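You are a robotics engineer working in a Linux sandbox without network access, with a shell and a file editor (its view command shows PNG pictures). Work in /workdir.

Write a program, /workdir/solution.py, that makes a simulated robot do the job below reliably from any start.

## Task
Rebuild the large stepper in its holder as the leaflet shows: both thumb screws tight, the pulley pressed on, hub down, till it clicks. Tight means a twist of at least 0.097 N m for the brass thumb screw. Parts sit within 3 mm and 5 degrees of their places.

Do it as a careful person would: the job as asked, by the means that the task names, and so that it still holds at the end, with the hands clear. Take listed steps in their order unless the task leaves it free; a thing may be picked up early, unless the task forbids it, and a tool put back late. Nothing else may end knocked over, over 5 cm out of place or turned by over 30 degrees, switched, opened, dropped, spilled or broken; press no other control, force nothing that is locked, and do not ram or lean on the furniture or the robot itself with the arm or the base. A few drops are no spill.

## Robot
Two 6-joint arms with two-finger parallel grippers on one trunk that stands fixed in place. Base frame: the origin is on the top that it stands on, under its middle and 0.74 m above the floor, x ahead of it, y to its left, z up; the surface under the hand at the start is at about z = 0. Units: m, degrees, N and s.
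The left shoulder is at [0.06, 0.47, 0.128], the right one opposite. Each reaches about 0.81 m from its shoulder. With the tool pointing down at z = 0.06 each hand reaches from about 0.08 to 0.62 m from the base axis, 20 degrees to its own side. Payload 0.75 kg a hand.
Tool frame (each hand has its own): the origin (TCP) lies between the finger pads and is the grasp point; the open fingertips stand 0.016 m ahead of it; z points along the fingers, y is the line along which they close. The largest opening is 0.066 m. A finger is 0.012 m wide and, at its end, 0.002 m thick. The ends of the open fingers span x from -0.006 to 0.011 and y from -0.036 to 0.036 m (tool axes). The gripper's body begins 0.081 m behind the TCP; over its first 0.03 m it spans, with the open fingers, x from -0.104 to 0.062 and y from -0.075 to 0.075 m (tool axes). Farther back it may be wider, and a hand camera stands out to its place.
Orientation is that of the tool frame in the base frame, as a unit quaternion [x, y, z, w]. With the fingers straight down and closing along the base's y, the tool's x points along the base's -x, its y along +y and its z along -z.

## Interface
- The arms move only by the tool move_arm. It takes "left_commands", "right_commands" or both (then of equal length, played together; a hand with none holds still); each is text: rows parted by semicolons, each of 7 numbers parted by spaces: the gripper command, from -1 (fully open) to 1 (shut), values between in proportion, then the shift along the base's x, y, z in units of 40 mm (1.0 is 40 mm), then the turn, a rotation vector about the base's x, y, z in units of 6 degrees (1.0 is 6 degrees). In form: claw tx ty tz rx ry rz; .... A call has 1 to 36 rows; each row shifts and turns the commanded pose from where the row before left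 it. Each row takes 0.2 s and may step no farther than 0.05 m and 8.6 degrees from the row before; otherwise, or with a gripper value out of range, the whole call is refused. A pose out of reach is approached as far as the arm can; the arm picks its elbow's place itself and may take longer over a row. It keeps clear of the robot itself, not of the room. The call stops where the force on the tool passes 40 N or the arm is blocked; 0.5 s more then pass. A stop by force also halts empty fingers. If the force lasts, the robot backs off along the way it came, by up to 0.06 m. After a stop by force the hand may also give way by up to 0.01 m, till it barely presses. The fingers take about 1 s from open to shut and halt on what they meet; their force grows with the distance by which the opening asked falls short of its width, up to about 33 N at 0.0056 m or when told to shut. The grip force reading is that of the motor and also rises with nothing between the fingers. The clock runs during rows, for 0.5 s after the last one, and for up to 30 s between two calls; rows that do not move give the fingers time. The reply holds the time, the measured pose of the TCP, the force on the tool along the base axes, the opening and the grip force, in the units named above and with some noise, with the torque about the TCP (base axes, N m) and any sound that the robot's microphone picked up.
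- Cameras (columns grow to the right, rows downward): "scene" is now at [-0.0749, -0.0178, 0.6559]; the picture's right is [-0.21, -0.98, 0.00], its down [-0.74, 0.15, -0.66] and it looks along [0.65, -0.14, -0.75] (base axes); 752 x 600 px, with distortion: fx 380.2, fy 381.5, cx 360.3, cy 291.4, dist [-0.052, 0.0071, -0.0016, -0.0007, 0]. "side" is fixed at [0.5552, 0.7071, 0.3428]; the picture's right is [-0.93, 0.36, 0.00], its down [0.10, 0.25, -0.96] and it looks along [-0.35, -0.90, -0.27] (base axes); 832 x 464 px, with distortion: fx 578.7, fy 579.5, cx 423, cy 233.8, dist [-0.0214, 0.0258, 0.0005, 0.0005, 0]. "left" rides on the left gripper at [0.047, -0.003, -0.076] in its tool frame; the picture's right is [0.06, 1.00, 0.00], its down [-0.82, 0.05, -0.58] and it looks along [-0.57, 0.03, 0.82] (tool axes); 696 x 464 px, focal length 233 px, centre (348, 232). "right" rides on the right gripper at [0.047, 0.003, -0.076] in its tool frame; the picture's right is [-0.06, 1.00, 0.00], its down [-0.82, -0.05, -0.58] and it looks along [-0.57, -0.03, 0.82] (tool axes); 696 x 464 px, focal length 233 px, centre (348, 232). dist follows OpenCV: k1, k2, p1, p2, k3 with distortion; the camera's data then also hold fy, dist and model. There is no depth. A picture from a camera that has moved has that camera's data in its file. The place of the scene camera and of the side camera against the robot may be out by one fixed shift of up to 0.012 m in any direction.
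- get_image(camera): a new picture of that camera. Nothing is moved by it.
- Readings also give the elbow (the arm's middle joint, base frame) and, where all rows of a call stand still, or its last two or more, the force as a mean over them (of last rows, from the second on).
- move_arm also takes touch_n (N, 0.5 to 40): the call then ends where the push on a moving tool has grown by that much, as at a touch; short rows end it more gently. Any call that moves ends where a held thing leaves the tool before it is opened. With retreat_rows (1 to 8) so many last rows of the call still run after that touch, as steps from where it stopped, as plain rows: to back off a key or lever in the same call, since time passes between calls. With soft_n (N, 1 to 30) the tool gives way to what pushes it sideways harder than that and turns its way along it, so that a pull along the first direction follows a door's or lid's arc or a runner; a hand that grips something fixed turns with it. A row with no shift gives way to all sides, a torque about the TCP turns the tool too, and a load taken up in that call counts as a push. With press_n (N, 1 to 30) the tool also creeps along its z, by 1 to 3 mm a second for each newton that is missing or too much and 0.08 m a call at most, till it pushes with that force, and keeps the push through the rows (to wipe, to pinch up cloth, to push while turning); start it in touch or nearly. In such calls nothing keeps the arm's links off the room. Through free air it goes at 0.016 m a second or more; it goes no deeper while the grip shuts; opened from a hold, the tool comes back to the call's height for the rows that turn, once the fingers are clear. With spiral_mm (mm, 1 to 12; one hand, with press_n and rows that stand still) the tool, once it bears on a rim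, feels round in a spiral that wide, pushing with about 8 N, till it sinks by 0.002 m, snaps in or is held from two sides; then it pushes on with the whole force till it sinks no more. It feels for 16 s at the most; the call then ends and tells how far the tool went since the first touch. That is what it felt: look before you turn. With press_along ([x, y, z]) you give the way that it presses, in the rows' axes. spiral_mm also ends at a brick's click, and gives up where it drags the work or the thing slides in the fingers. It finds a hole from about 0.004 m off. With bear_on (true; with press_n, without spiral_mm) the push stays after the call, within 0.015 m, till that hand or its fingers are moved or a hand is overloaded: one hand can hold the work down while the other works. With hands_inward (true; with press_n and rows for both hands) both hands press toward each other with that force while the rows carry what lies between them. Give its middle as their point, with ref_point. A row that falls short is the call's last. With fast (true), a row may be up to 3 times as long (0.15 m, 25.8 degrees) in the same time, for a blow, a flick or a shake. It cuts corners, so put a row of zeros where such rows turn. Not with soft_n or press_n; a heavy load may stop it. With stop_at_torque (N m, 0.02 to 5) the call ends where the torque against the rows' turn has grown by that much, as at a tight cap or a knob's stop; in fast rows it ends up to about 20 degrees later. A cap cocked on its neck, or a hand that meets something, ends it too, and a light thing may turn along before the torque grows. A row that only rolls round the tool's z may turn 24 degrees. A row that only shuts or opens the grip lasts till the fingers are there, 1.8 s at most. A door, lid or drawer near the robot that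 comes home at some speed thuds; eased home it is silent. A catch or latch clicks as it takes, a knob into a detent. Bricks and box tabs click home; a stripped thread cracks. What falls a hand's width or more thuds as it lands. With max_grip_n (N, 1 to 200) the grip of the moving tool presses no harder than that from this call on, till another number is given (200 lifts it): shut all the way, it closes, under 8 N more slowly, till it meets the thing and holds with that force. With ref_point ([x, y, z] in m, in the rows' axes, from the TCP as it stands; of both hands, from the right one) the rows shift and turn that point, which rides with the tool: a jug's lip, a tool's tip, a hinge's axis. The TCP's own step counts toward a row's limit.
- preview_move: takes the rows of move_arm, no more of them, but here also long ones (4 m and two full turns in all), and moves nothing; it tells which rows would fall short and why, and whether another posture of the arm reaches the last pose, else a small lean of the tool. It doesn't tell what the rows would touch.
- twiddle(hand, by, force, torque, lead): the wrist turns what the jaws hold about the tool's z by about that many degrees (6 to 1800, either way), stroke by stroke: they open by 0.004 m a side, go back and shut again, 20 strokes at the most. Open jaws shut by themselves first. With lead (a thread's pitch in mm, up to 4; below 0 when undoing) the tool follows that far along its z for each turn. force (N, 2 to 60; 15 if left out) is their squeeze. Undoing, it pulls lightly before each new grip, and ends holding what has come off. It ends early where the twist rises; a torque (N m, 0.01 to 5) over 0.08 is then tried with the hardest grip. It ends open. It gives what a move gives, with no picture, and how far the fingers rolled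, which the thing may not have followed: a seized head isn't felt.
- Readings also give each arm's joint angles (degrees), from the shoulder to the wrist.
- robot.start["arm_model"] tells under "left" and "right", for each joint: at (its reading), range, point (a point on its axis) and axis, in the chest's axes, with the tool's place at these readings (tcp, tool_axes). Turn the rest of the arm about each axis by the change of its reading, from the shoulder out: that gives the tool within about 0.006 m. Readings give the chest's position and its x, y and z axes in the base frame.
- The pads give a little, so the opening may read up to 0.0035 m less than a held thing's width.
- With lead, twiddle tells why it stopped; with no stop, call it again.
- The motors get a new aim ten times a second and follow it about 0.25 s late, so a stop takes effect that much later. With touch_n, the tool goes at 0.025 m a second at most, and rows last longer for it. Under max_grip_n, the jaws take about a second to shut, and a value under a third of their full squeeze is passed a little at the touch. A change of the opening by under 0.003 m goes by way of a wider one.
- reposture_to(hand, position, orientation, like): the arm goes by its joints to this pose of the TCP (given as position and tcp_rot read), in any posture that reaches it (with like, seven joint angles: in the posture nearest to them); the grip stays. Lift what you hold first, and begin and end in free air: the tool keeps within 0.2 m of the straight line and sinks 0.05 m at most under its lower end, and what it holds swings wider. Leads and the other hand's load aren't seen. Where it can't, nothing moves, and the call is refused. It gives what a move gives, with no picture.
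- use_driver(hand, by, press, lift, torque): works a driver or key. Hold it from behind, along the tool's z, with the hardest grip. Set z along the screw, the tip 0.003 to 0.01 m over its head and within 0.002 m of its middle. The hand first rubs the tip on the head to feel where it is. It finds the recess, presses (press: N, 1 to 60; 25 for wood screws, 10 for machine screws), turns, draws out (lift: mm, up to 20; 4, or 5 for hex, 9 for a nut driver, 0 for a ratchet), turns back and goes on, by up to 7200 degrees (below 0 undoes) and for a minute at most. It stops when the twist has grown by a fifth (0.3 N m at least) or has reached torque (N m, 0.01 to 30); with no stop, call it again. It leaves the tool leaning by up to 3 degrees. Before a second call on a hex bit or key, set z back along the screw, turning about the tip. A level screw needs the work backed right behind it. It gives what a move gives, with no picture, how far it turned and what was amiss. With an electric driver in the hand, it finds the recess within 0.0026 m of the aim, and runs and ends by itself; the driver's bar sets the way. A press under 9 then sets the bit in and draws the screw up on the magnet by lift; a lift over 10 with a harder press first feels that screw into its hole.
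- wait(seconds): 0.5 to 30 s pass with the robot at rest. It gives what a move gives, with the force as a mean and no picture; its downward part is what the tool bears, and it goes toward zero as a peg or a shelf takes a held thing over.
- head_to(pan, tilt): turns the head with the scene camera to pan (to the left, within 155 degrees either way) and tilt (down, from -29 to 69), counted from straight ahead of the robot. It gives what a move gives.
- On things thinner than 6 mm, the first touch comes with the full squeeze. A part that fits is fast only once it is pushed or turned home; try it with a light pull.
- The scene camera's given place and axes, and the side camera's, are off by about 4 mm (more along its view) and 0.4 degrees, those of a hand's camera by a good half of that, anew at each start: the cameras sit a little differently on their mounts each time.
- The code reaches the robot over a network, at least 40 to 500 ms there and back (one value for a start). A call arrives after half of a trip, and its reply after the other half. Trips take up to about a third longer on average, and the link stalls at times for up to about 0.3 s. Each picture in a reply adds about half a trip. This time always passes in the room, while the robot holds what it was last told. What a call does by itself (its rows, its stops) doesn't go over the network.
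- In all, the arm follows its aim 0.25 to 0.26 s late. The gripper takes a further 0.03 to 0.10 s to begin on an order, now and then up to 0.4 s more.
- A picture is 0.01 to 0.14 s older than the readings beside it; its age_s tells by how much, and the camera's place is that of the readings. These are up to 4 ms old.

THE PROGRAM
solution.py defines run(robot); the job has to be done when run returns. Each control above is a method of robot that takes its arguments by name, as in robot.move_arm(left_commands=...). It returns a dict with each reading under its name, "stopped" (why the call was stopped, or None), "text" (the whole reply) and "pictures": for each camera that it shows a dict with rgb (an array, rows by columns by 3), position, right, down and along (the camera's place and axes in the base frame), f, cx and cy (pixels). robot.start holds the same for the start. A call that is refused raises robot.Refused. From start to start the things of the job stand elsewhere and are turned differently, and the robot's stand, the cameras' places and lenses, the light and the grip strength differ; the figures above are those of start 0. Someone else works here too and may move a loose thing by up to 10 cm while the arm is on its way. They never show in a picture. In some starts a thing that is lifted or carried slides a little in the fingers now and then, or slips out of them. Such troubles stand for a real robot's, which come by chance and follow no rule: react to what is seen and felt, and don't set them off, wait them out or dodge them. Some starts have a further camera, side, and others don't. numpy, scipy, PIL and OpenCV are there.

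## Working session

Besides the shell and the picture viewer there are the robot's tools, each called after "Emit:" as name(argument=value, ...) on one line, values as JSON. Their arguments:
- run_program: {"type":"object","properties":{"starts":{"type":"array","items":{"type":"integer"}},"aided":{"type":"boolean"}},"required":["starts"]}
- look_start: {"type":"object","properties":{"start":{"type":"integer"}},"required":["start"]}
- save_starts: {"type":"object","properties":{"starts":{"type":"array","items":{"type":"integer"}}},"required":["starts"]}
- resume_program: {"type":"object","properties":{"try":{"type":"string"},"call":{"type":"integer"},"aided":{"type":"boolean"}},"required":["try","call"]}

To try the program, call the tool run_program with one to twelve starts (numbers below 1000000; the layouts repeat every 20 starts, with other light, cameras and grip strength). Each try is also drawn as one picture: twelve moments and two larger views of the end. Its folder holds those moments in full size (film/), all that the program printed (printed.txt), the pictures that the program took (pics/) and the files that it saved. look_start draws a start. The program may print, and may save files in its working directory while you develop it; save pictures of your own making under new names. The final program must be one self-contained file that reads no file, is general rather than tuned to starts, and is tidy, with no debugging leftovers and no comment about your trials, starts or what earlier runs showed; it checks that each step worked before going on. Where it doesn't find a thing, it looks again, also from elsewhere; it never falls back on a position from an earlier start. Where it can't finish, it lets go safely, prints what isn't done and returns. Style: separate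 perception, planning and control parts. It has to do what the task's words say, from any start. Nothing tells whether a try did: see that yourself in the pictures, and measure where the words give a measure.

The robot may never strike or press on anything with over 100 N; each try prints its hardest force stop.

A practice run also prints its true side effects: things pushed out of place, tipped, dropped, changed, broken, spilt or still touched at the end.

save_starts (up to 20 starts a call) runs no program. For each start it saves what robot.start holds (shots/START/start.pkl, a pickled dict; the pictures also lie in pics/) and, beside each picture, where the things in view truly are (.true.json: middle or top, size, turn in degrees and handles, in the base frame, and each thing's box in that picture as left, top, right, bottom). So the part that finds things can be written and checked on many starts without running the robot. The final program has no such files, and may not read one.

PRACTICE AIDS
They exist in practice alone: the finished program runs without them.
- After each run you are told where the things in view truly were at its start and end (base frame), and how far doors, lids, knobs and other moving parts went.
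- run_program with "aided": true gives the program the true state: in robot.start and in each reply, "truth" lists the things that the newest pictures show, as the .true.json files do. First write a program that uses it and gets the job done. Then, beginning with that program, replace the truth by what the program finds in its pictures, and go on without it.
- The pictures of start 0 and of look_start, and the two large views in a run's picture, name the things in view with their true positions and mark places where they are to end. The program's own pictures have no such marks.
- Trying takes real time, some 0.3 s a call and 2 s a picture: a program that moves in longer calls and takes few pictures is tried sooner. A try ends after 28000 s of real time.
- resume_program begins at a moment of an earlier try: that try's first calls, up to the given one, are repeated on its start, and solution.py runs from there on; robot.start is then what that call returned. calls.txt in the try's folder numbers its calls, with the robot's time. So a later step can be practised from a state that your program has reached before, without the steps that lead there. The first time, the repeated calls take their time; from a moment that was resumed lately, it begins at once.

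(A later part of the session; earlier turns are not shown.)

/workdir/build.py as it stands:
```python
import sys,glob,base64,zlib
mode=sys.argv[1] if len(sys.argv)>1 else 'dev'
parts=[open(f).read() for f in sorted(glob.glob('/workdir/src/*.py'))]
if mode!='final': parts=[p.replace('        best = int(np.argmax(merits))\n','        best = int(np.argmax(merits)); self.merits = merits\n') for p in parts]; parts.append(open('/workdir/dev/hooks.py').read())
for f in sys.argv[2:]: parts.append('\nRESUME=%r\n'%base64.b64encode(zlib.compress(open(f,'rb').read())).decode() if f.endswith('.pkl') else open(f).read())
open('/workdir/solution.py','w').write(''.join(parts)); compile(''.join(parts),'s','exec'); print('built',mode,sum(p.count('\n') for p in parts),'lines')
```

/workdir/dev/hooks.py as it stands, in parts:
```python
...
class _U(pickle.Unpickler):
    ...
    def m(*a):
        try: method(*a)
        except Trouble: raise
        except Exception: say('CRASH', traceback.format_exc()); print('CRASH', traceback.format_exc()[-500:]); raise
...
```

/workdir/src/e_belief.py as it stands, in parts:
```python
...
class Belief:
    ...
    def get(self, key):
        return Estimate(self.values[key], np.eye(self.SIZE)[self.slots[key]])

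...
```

Emit:
run_program(starts=[818,822,825,831,835,839])

```text
start 818: the program ran to its end; ended at 174 s after 108 calls; force stops 0; side effects: none; picture: runs/040_start818/film.png
truly, at the start (base frame, m): motor holder middle [0.339, 0.034, 0.009], turned -176.0 degrees; rear end cap middle [0.472, 0.288, 0.018], turned -80.0 degrees; wound stator middle [0.428, 0.178, 0.029], turned 93.0 degrees; toothed rotor middle [0.332, 0.177, 0.052], turned 4.0 degrees; front end cap middle [0.165, -0.091, 0.01], turned 29.0 degrees; brass thumb screw middle [0.429, -0.195, 0.049], turned -91.0 degrees; brass thumb screw middle [0.369, -0.194, 0.049], turned -91.0 degrees; blue belt pulley middle [0.197, -0.21, 0.009], turned -149.0 degrees; large stepper parts board middle [0.365, -0.142, 0.022], turned -91.0 degrees; large stepper parts board middle [0.36, 0.256, 0.005], turned -97.0 degrees; large stepper leaflet middle [0.59, -0.001, 0.133], turned -90.0 degrees
truly, at the end (base frame, m): motor holder middle [0.339, 0.034, 0.009], turned -176.0 degrees; rear end cap middle [0.339, 0.038, 0.021], turned -176.0 degrees; wound stator middle [0.34, 0.034, 0.048], turned 4.0 degrees; toothed rotor middle [0.332, 0.177, 0.052], turned 4.0 degrees; front end cap middle [0.165, -0.091, 0.01], turned 29.0 degrees; brass thumb screw middle [0.429, -0.195, 0.049], turned -91.0 degrees; brass thumb screw middle [0.369, -0.194, 0.049], turned -91.0 degrees; blue belt pulley middle [0.197, -0.21, 0.009], turned -149.0 degrees; large stepper parts board middle [0.36, 0.256, 0.005], turned -97.0 degrees; large stepper parts board middle [0.365, -0.142, 0.022], turned -91.0 degrees; orange t-shirt middle [0.353, 0.593, 0.048], its own corners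 (two of the hem, then the upper outer ends) [[0.447, 0.601, 0.008], [0.342, 0.573, 0.006], [0.433, 0.722, 0.016], [0.422, 0.533, 0.005]], the middle of its top edge [0.242, 0.625, 0.009], 12% lying open; white laundry basket middle [0.455, 0.615, 0.043], turned -90.0 degrees; large stepper leaflet middle [0.59, -0.001, 0.133], turned -90.0 degrees
Trouble: the rear end cap's plug doesn't show in the holder's gap
Not done: install the rotor.
Not done: install the front end cap.
Not done: install the thumb screw.
Not done: install the thumb screw.
Not done: tighten the thumb screw.
Not done: tighten the thumb screw.
Not done: install the pulley.
END left 7 twists [] calls 109 robot 174 s real 304 s cpu 22 s

start 822: the program ran to its end; ended at 203 s after 112 calls; force stops 0; side effects: none; picture: runs/040_start822/film.png
truly, at the start (base frame, m): motor holder middle [0.278, 0.045, 0.009], turned 160.0 degrees; rear end cap middle [0.476, 0.255, 0.015], turned 92.0 degrees; wound stator middle [0.196, 0.273, 0.02], turned -12.0 degrees; toothed rotor middle [0.259, -0.166, 0.052], turned 153.0 degrees; front end cap middle [0.263, -0.081, 0.019], turned -80.0 degrees; brass thumb screw middle [0.42, -0.182, 0.049], turned -90.0 degrees; brass thumb screw middle [0.36, -0.182, 0.049], turned -90.0 degrees; blue belt pulley middle [0.36, -0.116, 0.018], turned 53.0 degrees; large stepper parts board middle [0.355, -0.13, 0.022], turned -90.0 degrees; large stepper parts board middle [0.355, 0.23, 0.005], turned -90.0 degrees; large stepper leaflet middle [0.591, -0.03, 0.133], turned -95.0 degrees
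truly, at the end (base frame, m): motor holder middle [0.278, 0.045, 0.009], turned 160.0 degrees; rear end cap middle [0.279, 0.049, 0.021], turned 160.0 degrees; wound stator middle [0.278, 0.046, 0.048], turned -20.0 degrees; toothed rotor middle [0.259, -0.166, 0.052], turned 153.0 degrees; front end cap middle [0.263, -0.081, 0.019], turned -80.0 degrees; brass thumb screw middle [0.42, -0.182, 0.049], turned -90.0 degrees; brass thumb screw middle [0.36, -0.182, 0.049], turned -90.0 degrees; blue belt pulley middle [0.36, -0.116, 0.018], turned 53.0 degrees; large stepper parts board middle [0.355, 0.23, 0.005], turned -90.0 degrees; large stepper parts board middle [0.355, -0.13, 0.022], turned -90.0 degrees; orange t-shirt middle [0.353, 0.592, 0.048], its own corners (two of the hem, then the upper outer ends) [[0.447, 0.601, 0.008], [0.343, 0.573, 0.006], [0.434, 0.721, 0.016], [0.422, 0.533, 0.005]], the middle of its top edge [0.243, 0.625, 0.009], 12% lying open; large stepper leaflet middle [0.591, -0.03, 0.133], turned -95.0 degrees; white laundry basket middle [0.455, 0.615, 0.043], turned -90.0 degrees; green t-shirt middle [0.561, 0.621, 0.05], its own corners (two of the hem, then the upper outer ends) [[0.463, 0.664, 0.006], [0.495, 0.645, 0.005], [0.464, 0.581, 0.034], [0.465, 0.596, 0.008]], the middle of its top edge [0.62, 0.6, 0.082], 13% lying open
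Trouble: the rear end cap's plug doesn't show in the holder's gap
Trouble: the stator isn't where it should be
Not done: install the rotor.
Not done: install the front end cap.
Not done: install the thumb screw.
Not done: install the thumb screw.
Not done: tighten the thumb screw.
Not done: tighten the thumb screw.
Not done: install the pulley.
END left 7 twists [] calls 113 robot 203 s real 356 s cpu 26 s

start 825: the program ran to its end; ended at 170 s after 99 calls; force stops 0; side effects: none; picture: runs/040_start825/film.png
truly, at the start (base frame, m): motor holder middle [0.406, -0.057, 0.009], turned -94.0 degrees; rear end cap middle [0.242, 0.056, 0.016], turned 125.0 degrees; wound stator middle [0.381, 0.207, 0.029], turned 118.0 degrees; toothed rotor middle [0.177, -0.025, 0.043], turned 122.0 degrees; front end cap middle [0.168, -0.209, 0.01], turned -136.0 degrees; brass thumb screw middle [0.437, -0.292, 0.049], turned -87.0 degrees; brass thumb screw middle [0.377, -0.295, 0.049], turned -87.0 degrees; blue belt pulley middle [0.312, -0.267, 0.018], turned 72.0 degrees; large stepper parts board middle [0.353, 0.131, 0.005], turned -86.0 degrees; large stepper parts board middle [0.37, -0.244, 0.022], turned -87.0 degrees; large stepper leaflet middle [0.625, -0.019, 0.133], turned -90.0 degrees
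truly, at the end (base frame, m): motor holder middle [0.406, -0.057, 0.009], turned -94.0 degrees; rear end cap middle [0.403, -0.057, 0.021], turned -94.0 degrees; wound stator middle [0.407, -0.057, 0.048], turned 85.0 degrees; toothed rotor middle [0.177, -0.025, 0.043], turned 122.0 degrees; front end cap middle [0.168, -0.209, 0.01], turned -136.0 degrees; brass thumb screw middle [0.437, -0.292, 0.049], turned -87.0 degrees; brass thumb screw middle [0.377, -0.295, 0.049], turned -87.0 degrees; blue belt pulley middle [0.312, -0.267, 0.018], turned 72.0 degrees; large stepper parts board middle [0.37, -0.244, 0.022], turned -87.0 degrees; orange t-shirt middle [0.353, 0.493, 0.048], its own corners (two of the hem, then the upper outer ends) [[0.447, 0.501, 0.008], [0.342, 0.473, 0.006], [0.433, 0.622, 0.016], [0.422, 0.433, 0.005]], the middle of its top edge [0.242, 0.525, 0.009], 12% lying open; large stepper parts board middle [0.353, 0.131, 0.005], turned -86.0 degrees; white laundry basket middle [0.455, 0.515, 0.043], turned -90.0 degrees; green t-shirt middle [0.561, 0.521, 0.05], its own corners (two of the hem, then the upper outer ends) [[0.463, 0.564, 0.006], [0.495, 0.546, 0.005], [0.464, 0.481, 0.034], [0.465, 0.496, 0.008]], the middle of its top edge [0.62, 0.5, 0.082], 13% lying open; large stepper leaflet middle [0.625, -0.019, 0.133], turned -90.0 degrees
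Trouble: the rear end cap's plug doesn't show in the holder's gap
Not done: install the rotor.
Not done: install the front end cap.
Not done: install the thumb screw.
Not done: install the thumb screw.
Not done: tighten the thumb screw.
Not done: tighten the thumb screw.
Not done: install the pulley.
END left 7 twists [] calls 100 robot 170 s real 295 s cpu 18 s

start 831: the program ran to its end; ended at 211 s after 117 calls; force stops 0; side effects: none; picture: runs/040_start831/film.png
truly, at the start (base frame, m): motor holder middle [0.36, -0.013, 0.009], turned -88.0 degrees; rear end cap middle [0.186, -0.052, 0.009], turned 84.0 degrees; wound stator middle [0.176, 0.044, 0.02], turned -149.0 degrees; toothed rotor middle [0.367, 0.058, 0.023], turned 21.0 degrees; front end cap middle [0.2, -0.225, 0.019], turned -102.0 degrees; brass thumb screw middle [0.354, -0.252, 0.049], turned -88.0 degrees; brass thumb screw middle [0.294, -0.253, 0.049], turned -88.0 degrees; blue belt pulley middle [0.42, -0.216, 0.009], turned -65.0 degrees; large stepper parts board middle [0.3, 0.183, 0.005], turned -90.0 degrees; large stepper leaflet middle [0.568, 0.028, 0.133], turned -87.0 degrees; large stepper parts board middle [0.287, -0.202, 0.022], turned -88.0 degrees
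truly, at the end (base frame, m): motor holder middle [0.36, -0.013, 0.009], turned -88.0 degrees; rear end cap middle [0.357, -0.013, 0.021], turned -88.0 degrees; wound stator middle [0.36, -0.013, 0.048], turned -88.0 degrees; toothed rotor middle [0.35, -0.348, 0.043], turned -33.0 degrees; front end cap middle [0.2, -0.225, 0.019], turned -102.0 degrees; brass thumb screw middle [0.354, -0.252, 0.049], turned -88.0 degrees; brass thumb screw middle [0.294, -0.253, 0.049], turned -88.0 degrees; blue belt pulley middle [0.42, -0.216, 0.009], turned -65.0 degrees; large stepper parts board middle [0.287, -0.202, 0.022], turned -88.0 degrees; large stepper parts board middle [0.3, 0.183, 0.005], turned -90.0 degrees; orange t-shirt middle [0.303, 0.542, 0.048], its own corners (two of the hem, then the upper outer ends) [[0.397, 0.551, 0.008], [0.293, 0.523, 0.006], [0.383, 0.671, 0.016], [0.372, 0.483, 0.005]], the middle of its top edge [0.193, 0.575, 0.008], 12% lying open; white laundry basket middle [0.405, 0.565, 0.043], turned -90.0 degrees; green t-shirt middle [0.511, 0.571, 0.05], its own corners (two of the hem, then the upper outer ends) [[0.413, 0.614, 0.006], [0.445, 0.595, 0.005], [0.414, 0.531, 0.034], [0.415, 0.546, 0.008]], the middle of its top edge [0.57, 0.55, 0.082], 13% lying open; large stepper leaflet middle [0.568, 0.028, 0.133], turned -87.0 degrees
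Trouble: the rear end cap's plug doesn't show in the holder's gap
Not done: install the rotor.
Not done: install the front end cap.
Not done: install the thumb screw.
Not done: install the thumb screw.
Not done: tighten the thumb screw.
Not done: tighten the thumb screw.
Not done: install the pulley.
END left 7 twists [] calls 118 robot 211 s real 363 s cpu 28 s

start 835: the program ran to its end; ended at 204 s after 116 calls; force stops 0; side effects: none; picture: runs/040_start835/film.png
truly, at the start (base frame, m): motor holder middle [0.228, 0.035, 0.009], turned 12.0 degrees; rear end cap middle [0.351, 0.317, 0.017], turned 152.0 degrees; wound stator middle [0.383, 0.161, 0.029], turned -59.0 degrees; toothed rotor middle [0.244, -0.158, 0.052], turned 96.0 degrees; front end cap middle [0.409, 0.047, 0.01], turned 134.0 degrees; brass thumb screw middle [0.384, -0.187, 0.049], turned -78.0 degrees; brass thumb screw middle [0.326, -0.2, 0.049], turned -78.0 degrees; blue belt pulley middle [0.216, 0.137, 0.009], turned 163.0 degrees; large stepper parts board middle [0.313, 0.23, 0.005], turned -97.0 degrees; large stepper leaflet middle [0.58, 0.05, 0.133], turned -90.0 degrees; large stepper parts board middle [0.309, -0.151, 0.022], turned -78.0 degrees
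truly, at the end (base frame, m): motor holder middle [0.228, 0.035, 0.009], turned 12.0 degrees; rear end cap middle [0.229, 0.032, 0.021], turned 12.0 degrees; wound stator middle [0.228, 0.035, 0.048], turned -168.0 degrees; toothed rotor middle [0.244, -0.158, 0.052], turned 96.0 degrees; front end cap middle [0.409, 0.047, 0.01], turned 134.0 degrees; brass thumb screw middle [0.384, -0.187, 0.049], turned -78.0 degrees; brass thumb screw middle [0.326, -0.2, 0.049], turned -78.0 degrees; blue belt pulley middle [0.216, 0.137, 0.009], turned 163.0 degrees; large stepper parts board middle [0.313, 0.23, 0.005], turned -97.0 degrees; large stepper parts board middle [0.309, -0.151, 0.022], turned -78.0 degrees; orange t-shirt middle [0.303, 0.592, 0.048], its own corners (two of the hem, then the upper outer ends) [[0.397, 0.601, 0.008], [0.293, 0.573, 0.006], [0.384, 0.721, 0.016], [0.372, 0.533, 0.005]], the middle of its top edge [0.193, 0.625, 0.009], 12% lying open; large stepper leaflet middle [0.58, 0.05, 0.133], turned -90.0 degrees; white laundry basket middle [0.405, 0.615, 0.043], turned -90.0 degrees; green t-shirt middle [0.511, 0.621, 0.05], its own corners (two of the hem, then the upper outer ends) [[0.413, 0.664, 0.006], [0.445, 0.645, 0.005], [0.414, 0.581, 0.034], [0.415, 0.596, 0.008]], the middle of its top edge [0.57, 0.6, 0.082], 13% lying open
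Trouble: the rear end cap's plug doesn't show in the holder's gap
Not done: install the rotor.
Not done: install the front end cap.
Not done: install the thumb screw.
Not done: install the thumb screw.
Not done: tighten the thumb screw.
Not done: tighten the thumb screw.
Not done: install the pulley.
END left 7 twists [] calls 117 robot 204 s real 356 s cpu 21 s

start 839: the program ran to its end; ended at 152 s after 92 calls; force stops 0; side effects: none; picture: runs/040_start839/film.png
truly, at the start (base frame, m): motor holder middle [0.324, 0.049, 0.009], turned 0.0 degrees; rear end cap middle [0.24, 0.157, 0.016], turned -169.0 degrees; wound stator middle [0.35, 0.202, 0.029], turned -142.0 degrees; toothed rotor middle [0.494, -0.288, 0.016], turned 21.0 degrees; front end cap middle [0.179, -0.243, 0.01], turned 61.0 degrees; brass thumb screw middle [0.42, -0.182, 0.049], turned -90.0 degrees; brass thumb screw middle [0.36, -0.182, 0.049], turned -90.0 degrees; blue belt pulley middle [0.335, -0.048, 0.018], turned 18.0 degrees; large stepper parts board middle [0.355, -0.13, 0.022], turned -90.0 degrees; large stepper parts board middle [0.344, 0.234, 0.005], turned -82.0 degrees; large stepper leaflet middle [0.605, 0.073, 0.133], turned -90.0 degrees
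truly, at the end (base frame, m): motor holder middle [0.324, 0.049, 0.009], turned 0.0 degrees; rear end cap middle [0.324, 0.045, 0.021], turned 0.0 degrees; wound stator middle [0.324, 0.049, 0.048], turned 180.0 degrees; toothed rotor middle [0.494, -0.288, 0.016], turned 21.0 degrees; front end cap middle [0.179, -0.243, 0.01], turned 61.0 degrees; brass thumb screw middle [0.42, -0.182, 0.049], turned -90.0 degrees; brass thumb screw middle [0.36, -0.182, 0.049], turned -90.0 degrees; blue belt pulley middle [0.335, -0.048, 0.018], turned 18.0 degrees; large stepper parts board middle [0.344, 0.234, 0.005], turned -82.0 degrees; large stepper parts board middle [0.355, -0.13, 0.022], turned -90.0 degrees; orange t-shirt middle [0.353, 0.592, 0.048], its own corners (two of the hem, then the upper outer ends) [[0.447, 0.601, 0.008], [0.343, 0.573, 0.006], [0.434, 0.721, 0.016], [0.422, 0.533, 0.005]], the middle of its top edge [0.243, 0.625, 0.009], 12% lying open; large stepper leaflet middle [0.605, 0.073, 0.133], turned -90.0 degrees; white laundry basket middle [0.455, 0.615, 0.043], turned -90.0 degrees; green t-shirt middle [0.561, 0.621, 0.05], its own corners (two of the hem, then the upper outer ends) [[0.463, 0.664, 0.006], [0.495, 0.645, 0.005], [0.464, 0.581, 0.034], [0.465, 0.596, 0.008]], the middle of its top edge [0.62, 0.6, 0.082], 13% lying open
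Trouble: the rear end cap's plug doesn't show in the holder's gap
Not done: install the rotor.
Not done: install the front end cap.
Not done: install the thumb screw.
Not done: install the thumb screw.
Not done: tighten the thumb screw.
Not done: tighten the thumb screw.
Not done: install the pulley.
END left 7 twists [] calls 93 robot 152 s real 255 s cpu 19 s
```

```bash
cd /workdir && grep -h "plug_side\|PLUG\|SETTLE rear" runs/040_*/trace.txt | awk '{$1="";$2=""; printf "%s |", $0} END {print ""}' | cut -c1-1500; head -8 runs/038_start815/calls.txt; grep -n -i "stop\|left the" runs/038_start8{15,16,20,27}/calls.txt | head; cat src/h_control.py
```

```text
  28] plug_side 0.42 |  69] plug_side -0.57 |  69] PLUG False |  86] plug_side 0.66 |  139] plug_side 0.76 |  139] PLUG True |  139] SETTLE rear end cap [-0.1 -0.2 0.2 0.3 0.9 -0.1] |  29] plug_side 0.57 |  76] plug_side -0.50 |  76] PLUG False |  101] plug_side 0.60 |  144] plug_side 0.54 |  144] PLUG True |  144] SETTLE rear end cap [ 0.2 -1. 0.1 0.3 0.9 -0. ] |  28] plug_side 0.64 |  62] plug_side -0.40 |  62] PLUG False |  78] plug_side 0.43 |  116] plug_side 0.71 |  116] PLUG True |  116] SETTLE rear end cap [-0. -0.3 -0.1 0.6 0.4 -0.2] |  84] plug_side 0.45 |  120] plug_side -0.41 |  120] PLUG False |  138] plug_side 0.52 |  176] plug_side 0.66 |  176] PLUG True |  176] SETTLE rear end cap [-0.2 0.1 -0.3 -0.2 -0.2 -0.1] |  30] plug_side 0.55 |  69] plug_side -0.65 |  69] PLUG False |  88] plug_side 0.55 |  161] plug_side 0.68 |  161] PLUG True |  161] SETTLE rear end cap [-0.1 -0.7 0.1 0.3 0.1 0. ] |  27] plug_side 0.39 |  64] plug_side -0.65 |  64] PLUG False |  81] plug_side 0.62 |  119] plug_side 0.34 |  119] PLUG True |  119] SETTLE rear end cap [ 0.3 0.3 0.6 -0.4 -0.6 -0.2] |
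1 3.2 s move_arm
2 6.6 s move_arm
3 8.0 s head_to
4 8.2 s get_image
5 17.6 s move_arm
6 17.9 s get_image
7 22.5 s move_arm
8 22.7 s get_image


# =============================================================================
# Control: moving a soft arm to where it is wanted
# =============================================================================
class Trouble(Exception):
    """A step didn't work."""


def claw_for(opening):
    return float(np.clip(1 - 2 * opening / FULL_OPENING, -1, 1))


class Slack:
    """A Kalman filter for how far the joints come to rest behind their aim."""
    AIM, CENTRE, FRICTION, SAG = (slice(k, k + 6) for k in (0, 6, 12, 18))
    GIVE = np.array([0, 2.2, 1.6, 3.3, 3.3, 0]) * DEG       # for each kg of load and m of lever

    def __init__(self, linkage):
        self.linkage, self.load = linkage, 0.0
        self.state = np.r_[np.zeros(12), 0.25, 0.68, 0.4, 0.09, 0.08, 0.25, 0, 1.9, 1.5, 1.8, 1.8, 0] * DEG
        self.P = np.diag(np.r_[np.zeros(6), np.full(6, 0.08), 0.04, 0.1, 0.06, 0.03, 0.03, 0.04, 0, 0.3, 0.4, 0.8, 0.8, 0] * DEG) ** 2

    def terms(self, angles, heading):
        """The lag as a matrix on the state, and the part of it that the load adds."""
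        axes, jacobian = self.linkage.forward(angles)[:3, :3], self.linkage.jacobian(angles)
        lever = axes[2] @ jacobian[:3]
        by_aim = -np.linalg.pinv(jacobian, 1e-3) @ np.block([[axes.T, np.zeros((3, 3))], [np.zeros((3, 3)), np.eye(3)]])
        return np.hstack([by_aim, np.eye(6), np.diag(heading), np.diag(lever)]), self.load * self.GIVE * lever

    def lag(self, angles, heading):
        """heading: the way that each joint turned last, or zero for one that is to stay without creeping."""
        matrix, by_load = self.terms(angles, heading)
        return matrix @ self.state + by_load

    def doubt_aim(self):
        self.P[self.AIM], self.P[:, self.AIM] = 0, 0
        self.P[self.AIM, self.AIM] = spread((4, 4, 8), 1)

    def drift(self, amount):
        self.P[self.AIM, self.AIM] += spread(0.03, 0.01)
        self.P[self.CENTRE, self.CENTRE] += np.eye(6) * amount ** 2

    def learn(self, angles, heading, lag, moved):
        """Takes in the lag of the joints that moved. Gives how far the robot's aim lies from the one kept here."""
        matrix, by_load = self.terms(angles, heading)
        matrix, surprise = matrix[moved], (lag - by_load - matrix @ self.state)[moved]
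        noise = matrix[:, self.AIM] @ spread(0.8, 0.08) @ matrix[:, self.AIM].T + np.eye(len(matrix)) * (0.08 * DEG) ** 2
        expected = matrix @ self.P @ matrix.T + noise
        expected *= max(1.0, surprise @ np.linalg.solve(expected, surprise) / 16)
        gain = self.P @ matrix.T @ np.linalg.inv(expected)
        self.state += gain @ surprise
        self.P -= gain @ matrix @ self.P
        offset, self.state[self.AIM] = self.state[self.AIM].copy(), 0
        return offset


class Arm:
    """Drives one hand. Rows are steps from the robot's last aim, so that aim is kept here."""
    MOST_ROWS = 36
    GRID = 0.1 * MM         # the robot keeps its aim to this
    DEAD = 0.05 * DEG       # a joint is left alone for less than this
    STICKY = np.array([0.25, 0.1, 0.25, 0, 0, 0]) * DEG     # and a large one for less than this, if others can make up
    FEEL = 5 * DEG
    CARE = 1 / np.r_[0.3 * MM, 0.3 * MM, 2 * MM, 0.7 * DEG, 0.7 * DEG, 0.3 * DEG]

    def __init__(self, robot, hand):
        self.robot, self.hand, self.linkage = robot, hand, hand.linkage
        self.claw = -1.0
        self.slack = Slack(self.linkage)
        self.reply, self.heard = robot.start, ""
        self.guess_aim()

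    def reading(self, what):
        return np.asarray(self.reply[f"{self.hand.name}_{what}"])

    def guess_aim(self):
        self.aim = self.linkage.forward(self.hand.angles + self.slack.lag(self.hand.angles, np.zeros(6)))
        self.slack.doubt_aim()

    def note(self, reply):
        self.reply = reply
        self.heard += " ".join(line for line in reply["text"].splitlines() if line.startswith("heard"))
        self.hand.note_reading(read_pose(reply, self.hand.name))
        self.hand.opening = float(self.reading("opening"))
        return reply

    def send(self, aims, still=0):
        """Plays aims as rows, as many as each needs, and then rows that stand still."""
        rows = []
        for aim in aims:
            start = self.aim
            count = int(max(np.linalg.norm((aim - start)[:3, 3]) / 0.048,
                            np.linalg.norm(rotation_vector(aim @ inverse(start))) / (8.4 * DEG))) + 1
            for share in np.arange(1, count + 1) / count:
                goal = blend(start, aim, share)
                shift = np.round((goal - self.aim)[:3, 3] / self.GRID) * self.GRID
                rows.append(np.r_[shift / 0.04, rotation_vector(goal @ inverse(self.aim)) / (6 * DEG)])
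                self.aim = pose(self.aim[:3, 3] + shift, goal[:3, :3])
        self.play(rows + [np.zeros(6)] * still)

    def play(self, rows, **options):
        for part in np.array_split(rows, (len(rows) - 1) // self.MOST_ROWS + 1):
            text = "; ".join(" ".join(f"{value:.5f}" for value in (self.claw, *row)) for row in part)
            reply = self.note(self.robot.move_arm(**{self.hand.name + "_commands": text}, **options))
            if reply["stopped"] or "out of reach" in reply["text"]:
                self.guess_aim()
            if reply["stopped"]:
                raise Trouble(f"the {self.hand.name} arm was stopped: {reply['stopped']}")

    def follow_angles(self, targets, still=1, free=True):
        """Takes the joints through angles, aiming past each by its slack. free: nothing is being touched."""
        start = passed = self.hand.angles
        heading, stretch, doubled, aims = np.zeros(6), np.zeros(6), np.zeros(6, bool), []
        for target in targets:
            step = np.where(np.abs(target - passed) > self.DEAD, target - passed, 0)
            back = step * heading < 0
            stretch, doubled = np.where(back, 0, stretch) + np.abs(step), doubled | back
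            heading, passed = np.where(step, np.sign(step), heading), passed + step
            aims.append(self.linkage.forward(passed + self.slack.lag(passed, heading)))
        self.send(aims, still)
        self.slack.drift(0.02 * DEG + 0.002 * np.linalg.norm(self.hand.angles - start))
        moved = stretch > np.where(doubled, 2.0, 0.4) * DEG
        if free and moved.any():
            offset = self.slack.learn(self.hand.angles, heading, self.linkage.solve(self.aim) - self.hand.angles, moved)
            self.aim = pose(offset[:3]) @ self.aim @ turn(offset[3:])

    def paced(self, corners, step):
        """Joint angles along straight lines through true poses, at most step apart and closer at the ends."""
        lengths = [max(np.linalg.norm((B - A)[:3, 3]) / step, np.linalg.norm(rotation_vector(B @ inverse(A))) / (7.5 * DEG), 1e-6)
                   for A, B in zip(corners, corners[1:])]
        marks = np.r_[0, np.cumsum(lengths)]
        paces = np.ones(int(np.ceil(marks[-1])))
        if len(paces) > 2 and step > 5 * MM:
            paces = np.r_[0.4, paces[1:], 0.5, 0.25]
        places = np.interp(np.cumsum(paces) / paces.sum() * marks[-1], marks, np.arange(len(corners)))
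        numbers = np.minimum(places.astype(int), len(corners) - 2)
        return [self.hand.angles_for(blend(corners[k], corners[k + 1], place - k)) for k, place in zip(numbers, places)]

    def travel(self, goal, load=()):
        """Up, across and down, with a pause before each change of way so that the joints catch up."""
        route = plan_route(self.hand, goal, load)
        up, across = self.paced([self.hand.T, route[0]], 0.025), self.paced(route, 0.04)
        self.follow_angles(up + across + across[-1:] * 2 + self.paced([route[-1], goal], 0.025), still=2)

    def move(self, goal, step=0.01, **options):
        self.follow_angles(self.paced([self.hand.T, goal], step), **options)

    def bring(self, work, goal, step=0.008, **options):
        """Brings work, a frame that rides with the tool, to the goal. The wrist makes up for joints that stay."""
        hand = self.hand
        riding = inverse(hand.T) @ work
        target = hand.angles_for(goal @ inverse(riding))
        stays = np.abs(target - hand.angles) < self.STICKY
        motion = self.CARE[:, None] * (adjoint(inverse(riding)) @ self.linkage.jacobian(target))
        target[~stays] += np.linalg.lstsq(motion[:, ~stays], motion[:, stays] @ (target - hand.angles)[stays], rcond=None)[0]
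        target[stays] = hand.angles[stays]
        self.move(hand.pose_for(target), step, **options)

    def relax(self, sink=0.0):
        """Aims at where it is, or that much lower, so that it neither pushes nor creeps."""
        angles = self.hand.angles
        self.send([raised(self.linkage.forward(angles + self.slack.lag(angles, np.zeros(6))), -sink)])

    def set_opening(self, opening, squeeze=200):
        self.claw = claw_for(opening)
        self.play([np.zeros(6)], max_grip_n=squeeze)

    def roll(self, angle):
        """Turns the last joint alone."""
        count = int(np.ceil(abs(angle) / (23 * DEG)))
        self.aim = self.aim @ turn(Z * angle)
        self.play([np.r_[0, 0, 0, self.aim[:3, 2] * angle / count / (6 * DEG)]] * count)

    def feel(self):
        """One short roll. Gives the torque that it took (N m), the joint's own friction included."""
        self.roll(self.FEEL)
        return -float(self.reading("wrist_torque") @ self.hand.T[:3, 2])
```

```bash
cd /workdir && python - <<'E'
import re
for s in (815,816,820,827):
    ls=[l.split() for l in open(f'runs/038_start{s}/calls.txt')]
    sc=[i for i,l in enumerate(ls) if l[3]=='head_to']
    seq=''.join({'move_arm':'m','get_image':'I','head_to':'H'}.get(l[3],'?') for l in ls)
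    print(s,len(ls)); print(seq)
    print([(m.start()+1,ls[m.start()][1]) for m in re.finditer('II',seq)])
E
grep -l "left the tool" runs/0{24,25,30,32}_*/trace.txt | while read f; do echo $f; grep -B4 "STOP.*left the tool" $f | cut -c1-170 | head -6; done | head -70
```

```text
815 488
mmHImImImImImImImImmImmmmmmImImImImImImImmImImImImImImmmImmImImImImImImImmImImImImImImImImmmImmImImImImmImImImImImImImImImmmImmImImImImmImImImImImImImImmmImImImImImmImImImImImImImImmmImmImImImImmmmmmmmmImImmmmmmmmmImImmmmmmmmmImImmmmmmmmmImImmmmmmmmmImImmmmmmmmmImImmmmmmmmmImImImmmmmmmmmmmmmmmmImImmmmmmmmmmmmmmmmmmmmmmImImImImmmmmmmmmImImmmmmmmmmImImImmmmmmmmmImImImImmmmmmmmmImImmmmmmmmmImImImmmmmmmmmImImmmmmmmmmImImImmmmmmmmmmmmmmmmmImmmmmmmmmmmmmmmmmmmmmmImImImImmImImImImImmmImImIm
[]
816 454
mmHImImImImImImImImmImmImImImImmmmmImImImImImImImmImImImImmmImmImImImImImImImmImImImImImImImImImmmImmImImImImmImImImImImImImmmImmImImImImmImImImImImImImImImImmmImImImImImmImImImImImImImImImImmmImmImImImImImmmmmmmmmImImmmmmmmmmImImImImmmmmmmmmImImmmmmmmmmImImmmmmmmmmImImmmmmmmmmImImmmmmmmmmImImmmmmmmmmmmmmmmmmmmmImImImmmmmmmmmImImmmmmmmmmImImmmmmmmmmImImmmmmmmmmImImmmmmmmmmImImmmmmmmmmImImmmmmmmmmImImmmmmmmmmmmmmmmmmmmmmImImImImmImImImImImImImmmImImIm
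[]
820 503
mmHImImImImImImImImmImmImImImImImImmmImImImImImmImImImImmmImmImImImImImImImImImmmmmmImImImImImImmImmImImmmmImmImImImImmImImImImImImImImImImmmImImImImImImmImImImImImImImImImmmImmImImImImImmImImImImImImImImImmmImImImImImmImImImImImImImImImImImmmImmImImImmmmmmmmmImImmmmmmmmmImImmmmmmmmmImImmmmmmmmmImImmmmmmmmmImImmmmmmmmmImImmmmmmmmmImImmmmmmmmmmmmmmmmmmmmmImImImImImmmmmmmmmImImmmmmmmmmImImmmmmmmmmImImImImmmmmmmmmImImmmmmmmmmImImImmmmmmmmmImImmmmmmmmmImImmmmmmmmmmmmmmmmmmmmmImImImImmImImImImImmmImImIm
[]
827 556
mmHImImImImImImImImImmImImImImmmImImImImImmImImImImmmImImImImImmImImImImImImImImmmImImImmImImImImImImmImmmmmImImImImImImmImmImImmmmImImImImImmImImImmmmImImImImImmImImImImImImImmmImmImImImImImImImmImImImImImImImImmmImImImImImImmImImImImImImImImmmImmImImImmmmmmmmmImImmmmmmmmmImImmmmmmmmmImImImmmmmmmmmImImImmmmmmmmmImImmmmmmmmmImImmmmmmmmmImImmmmmmmmmmmmmmmmImmmmmmmmmmmmmmmmmmmmmImImImmmmmmmmmImImmmmmmmmmImImImImmmmmmmmmImImImmmmmmmmmImImImmmmmmmmmImImmmmmmmmmImImmmmmmmmmImImmmmmmmmmmmmmmmImImmmmmmmImmmmmmmmmmmmmmmmmmmmmmImImImImmImImImImImImmmImmImImIm
[]
runs/024_start504/trace.txt
[ 20   46]  move l pos [277.7  89.7  47.2] lag [-0.04 -1.92 -1.03  0.02  0.28 -0.18] F [ 1.2 -0.4 -5.1] open 56.2
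[ 20   46]   miss l step 1 free 1 rad -0.0 tan 0.1 z -1.7 turn 0.12
[ 21   46]    l rear end cap  sup 0.86 vis 233 sur 0.1 ok  d[ 0.   0.1  0.2 -0.1  0.  -0.1]
[ 21   46] == set_in ['rear end cap']
[ 22   54] STOP stopped in row 30 (left hand): the held thing left the tool; the commanded pose is now the measured one
runs/024_start505/trace.txt
[154  280]    r front end cap sup 0.89 vis 178 sur 0.7 ok  d[-0.  -0.2  0.1 -0.1 -0.1 -0.1]
[155  282]  move r pos [276.3 -61.5  26.9] lag [-0.17 -0.42 -0.1   0.2  -0.16 -0.21] F [-0.5  0.4  2.1] open 65.9
[155  282]   miss r step 1 free 1 rad -0.2 tan 0.7 z 0.2 turn 0.19
[156  282]    r front end cap sup 0.84 vis 185 sur 0.5 ok  d[ 0.1 -0.1  0.1 -0.  -0.1 -0.1]
[158  287] STOP stopped in row 7 (right hand): the held thing left the tool; the commanded pose is now the measured one
runs/024_start512/trace.txt
[158  348]  move l pos [133.4 186.9  50.1] lag [ 0.02 -1.35 -0.76 -0.32 -0.27  0.06] F [-0.9  0.1 -4.8] open 56.2
[158  348]   miss l step 1 free 1 rad -0.4 tan 0.1 z 1.3 turn 0.13
[159  348]    l rear end cap  sup 0.84 vis 217 sur 0.4 ok  d[-0.2  0.2 -0.4 -0.1 -0.2  0.2]
[159  348] == set_in ['rear end cap']
[160  351] STOP stopped in row 7 (left hand): the held thing left the tool; the commanded pose is now the measured one
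runs/024_start516/trace.txt
[ 72  170]  move l pos [ 171.7 -164.4   41.4] lag [ 0.03 -2.39 -1.1   0.19 -0.04 -0.77] F [ 0.4 -1.5 -4.7] open 56.2
[ 72  170]   miss l step 1 free 1 rad -0.8 tan -0.6 z -5.9 turn 0.47
[ 73  170]    l rear end cap  sup 0.78 vis 114 sur 0.4 ok  d[ 0.3 -0.1 -0.5  0.1 -0.2  0.2]
[ 73  170] == put_down ['rear end cap']
[ 75  183] STOP stopped in row 22 (left hand): the held thing left the tool; the commanded pose is now the measured one
--
runs/025_start608/trace.txt
[ 20   40]  move l pos [225.6   6.1  43.4] lag [-0.03 -2.2  -1.14 -0.09  0.34  0.11] F [ 0.1  0.  -5.7] open 56.4
[ 20   40]   miss l step 1 free 1 rad -1.6 tan 0.3 z -4.9 turn 0.41
[ 21   40]    l rear end cap  sup 0.84 vis 237 sur 0.4 ok  d[ 0.3  0.4 -0.   0.1  0.1  0. ]
[ 21   40] == set_in ['rear end cap']
[ 22   48] STOP stopped in row 32 (left hand): the held thing left the tool; the commanded pose is now the measured one
runs/030_start627/trace.txt
[412  679]   miss l step 1 free 1 rad -0.1 tan -0.2 z 0.8 turn 0.16
[413  679]    l thumb screw   sup 0.75 vis  31 sur 0.5 ok  d[-0.  -0.1  0.3  0.1  0.   0. ] seat[ 0.1 -0.1  2.1  0.3 -0.   0. ]
[413  679]    l front end cap sup 0.65 vis  59 sur 0.7 ok  d[ 0.2 -0.   0.2  0.1 -0.  -0.1] seat[ 0.2 -0.2  0.4  0.  -0.1  0.1]
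[415  682]  move l pos [445.7  28.  109.6] lag [-0.02 -1.5  -0.43  0.01 -0.25 -0.07] F [ 7.  -9.4  2.9] open 14.3
[416  687] STOP stopped in row 14 (left hand): the held thing left the tool; the commanded pose is now the measured one
runs/030_start630/trace.txt
[ 20   39]  move l pos [204.6 185.1  48.1] lag [-0.15 -1.69 -0.89 -0.11  0.31 -0.47] F [-0.8  0.6 -4.7] open 56.1
[ 20   39]   miss l step 1 free 1 rad -0.5 tan -0.3 z -0.7 turn 0.18
[ 21   39]    l rear end cap  sup 0.81 vis 223 sur 0.7 ok  d[-0.7  0.1 -0.   0.2  0.5  0.3]
[ 21   39] == set_in ['rear end cap']
[ 23   49] STOP stopped in row 20 (left hand): the held thing left the tool; the commanded pose is now the measured one
runs/032_start722/trace.txt
[ 69  115]    r rotor         sup 0.71 vis 182 sur 0.9 ok  d[-0.3 -0.   0.6 -0.  -0.1  0.1]
[ 71  119]  move r pos [ 257.  -165.6  110.5] lag [ 0.05 -1.39 -1.11 -0.    0.23 -0.06] F [ 0.5 -0.4 -3.5] open 9.9
[ 71  119]   miss r step 1 free 1 rad 0.3 tan -0.6 z 1.8 turn 0.47
[ 72  119]    r rotor         sup 0.68 vis 162 sur 5.1 ok  d[ -1.4  -0.4 -26.5  -0.3   0.9  -0. ]
[ 73  120] STOP stopped in row 1 (right hand): the held thing left the tool; the commanded pose is now the measured one
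runs/032_start731/trace.txt
[273  566]  move r pos [349.  -68.1  77.5] lag [ 0.08 -1.94 -0.85  0.07 -0.12  0.38] F [-0.2 -0.6 -4.3] open 13.6
[273  566]   miss r step 1 free 1 rad -0.2 tan 0.5 z -1.0 turn 0.16
[274  566]    r thumb screw   sup 0.84 vis  59 sur 1.3 ok  d[-1.8 -0.4 -1.9 -0.   0.4 -0. ]
[274  566] == put_down ['thumb screw']
[275  573] STOP stopped in row 21 (right hand): the held thing left the tool; the commanded pose is now the measured one
runs/032_start732/trace.txt
[ 62  110]  move l pos [493.2  66.2  99.6] lag [ 0.02 -2.67 -1.   -0.17 -0.32  0.36] F [-0.2 -0.1 -6.2] open 9.3
[ 62  110]   miss l step 1 free 1 rad -0.1 tan -0.0 z -3.7 turn 0.41
[ 63  110]    l rotor         sup 0.65 vis 141 sur 0.5 ok  d[ 0.4 -0.  -0.7  0.   0.2 -0.1]
[ 63  110] == set_in ['rotor']
[ 64  115] STOP stopped in row 17 (left hand): the held thing left the tool; the commanded pose is now the measured one
--
```

```bash
cd /workdir && python build.py final && awk '{ if (length($0)>135) print FILENAME": "FNR": "length($0) }' solution.py; cp solution.py final_041.py; rm -rf src_041; cp -r src src_041
```

```text
built final 2474 lines
```

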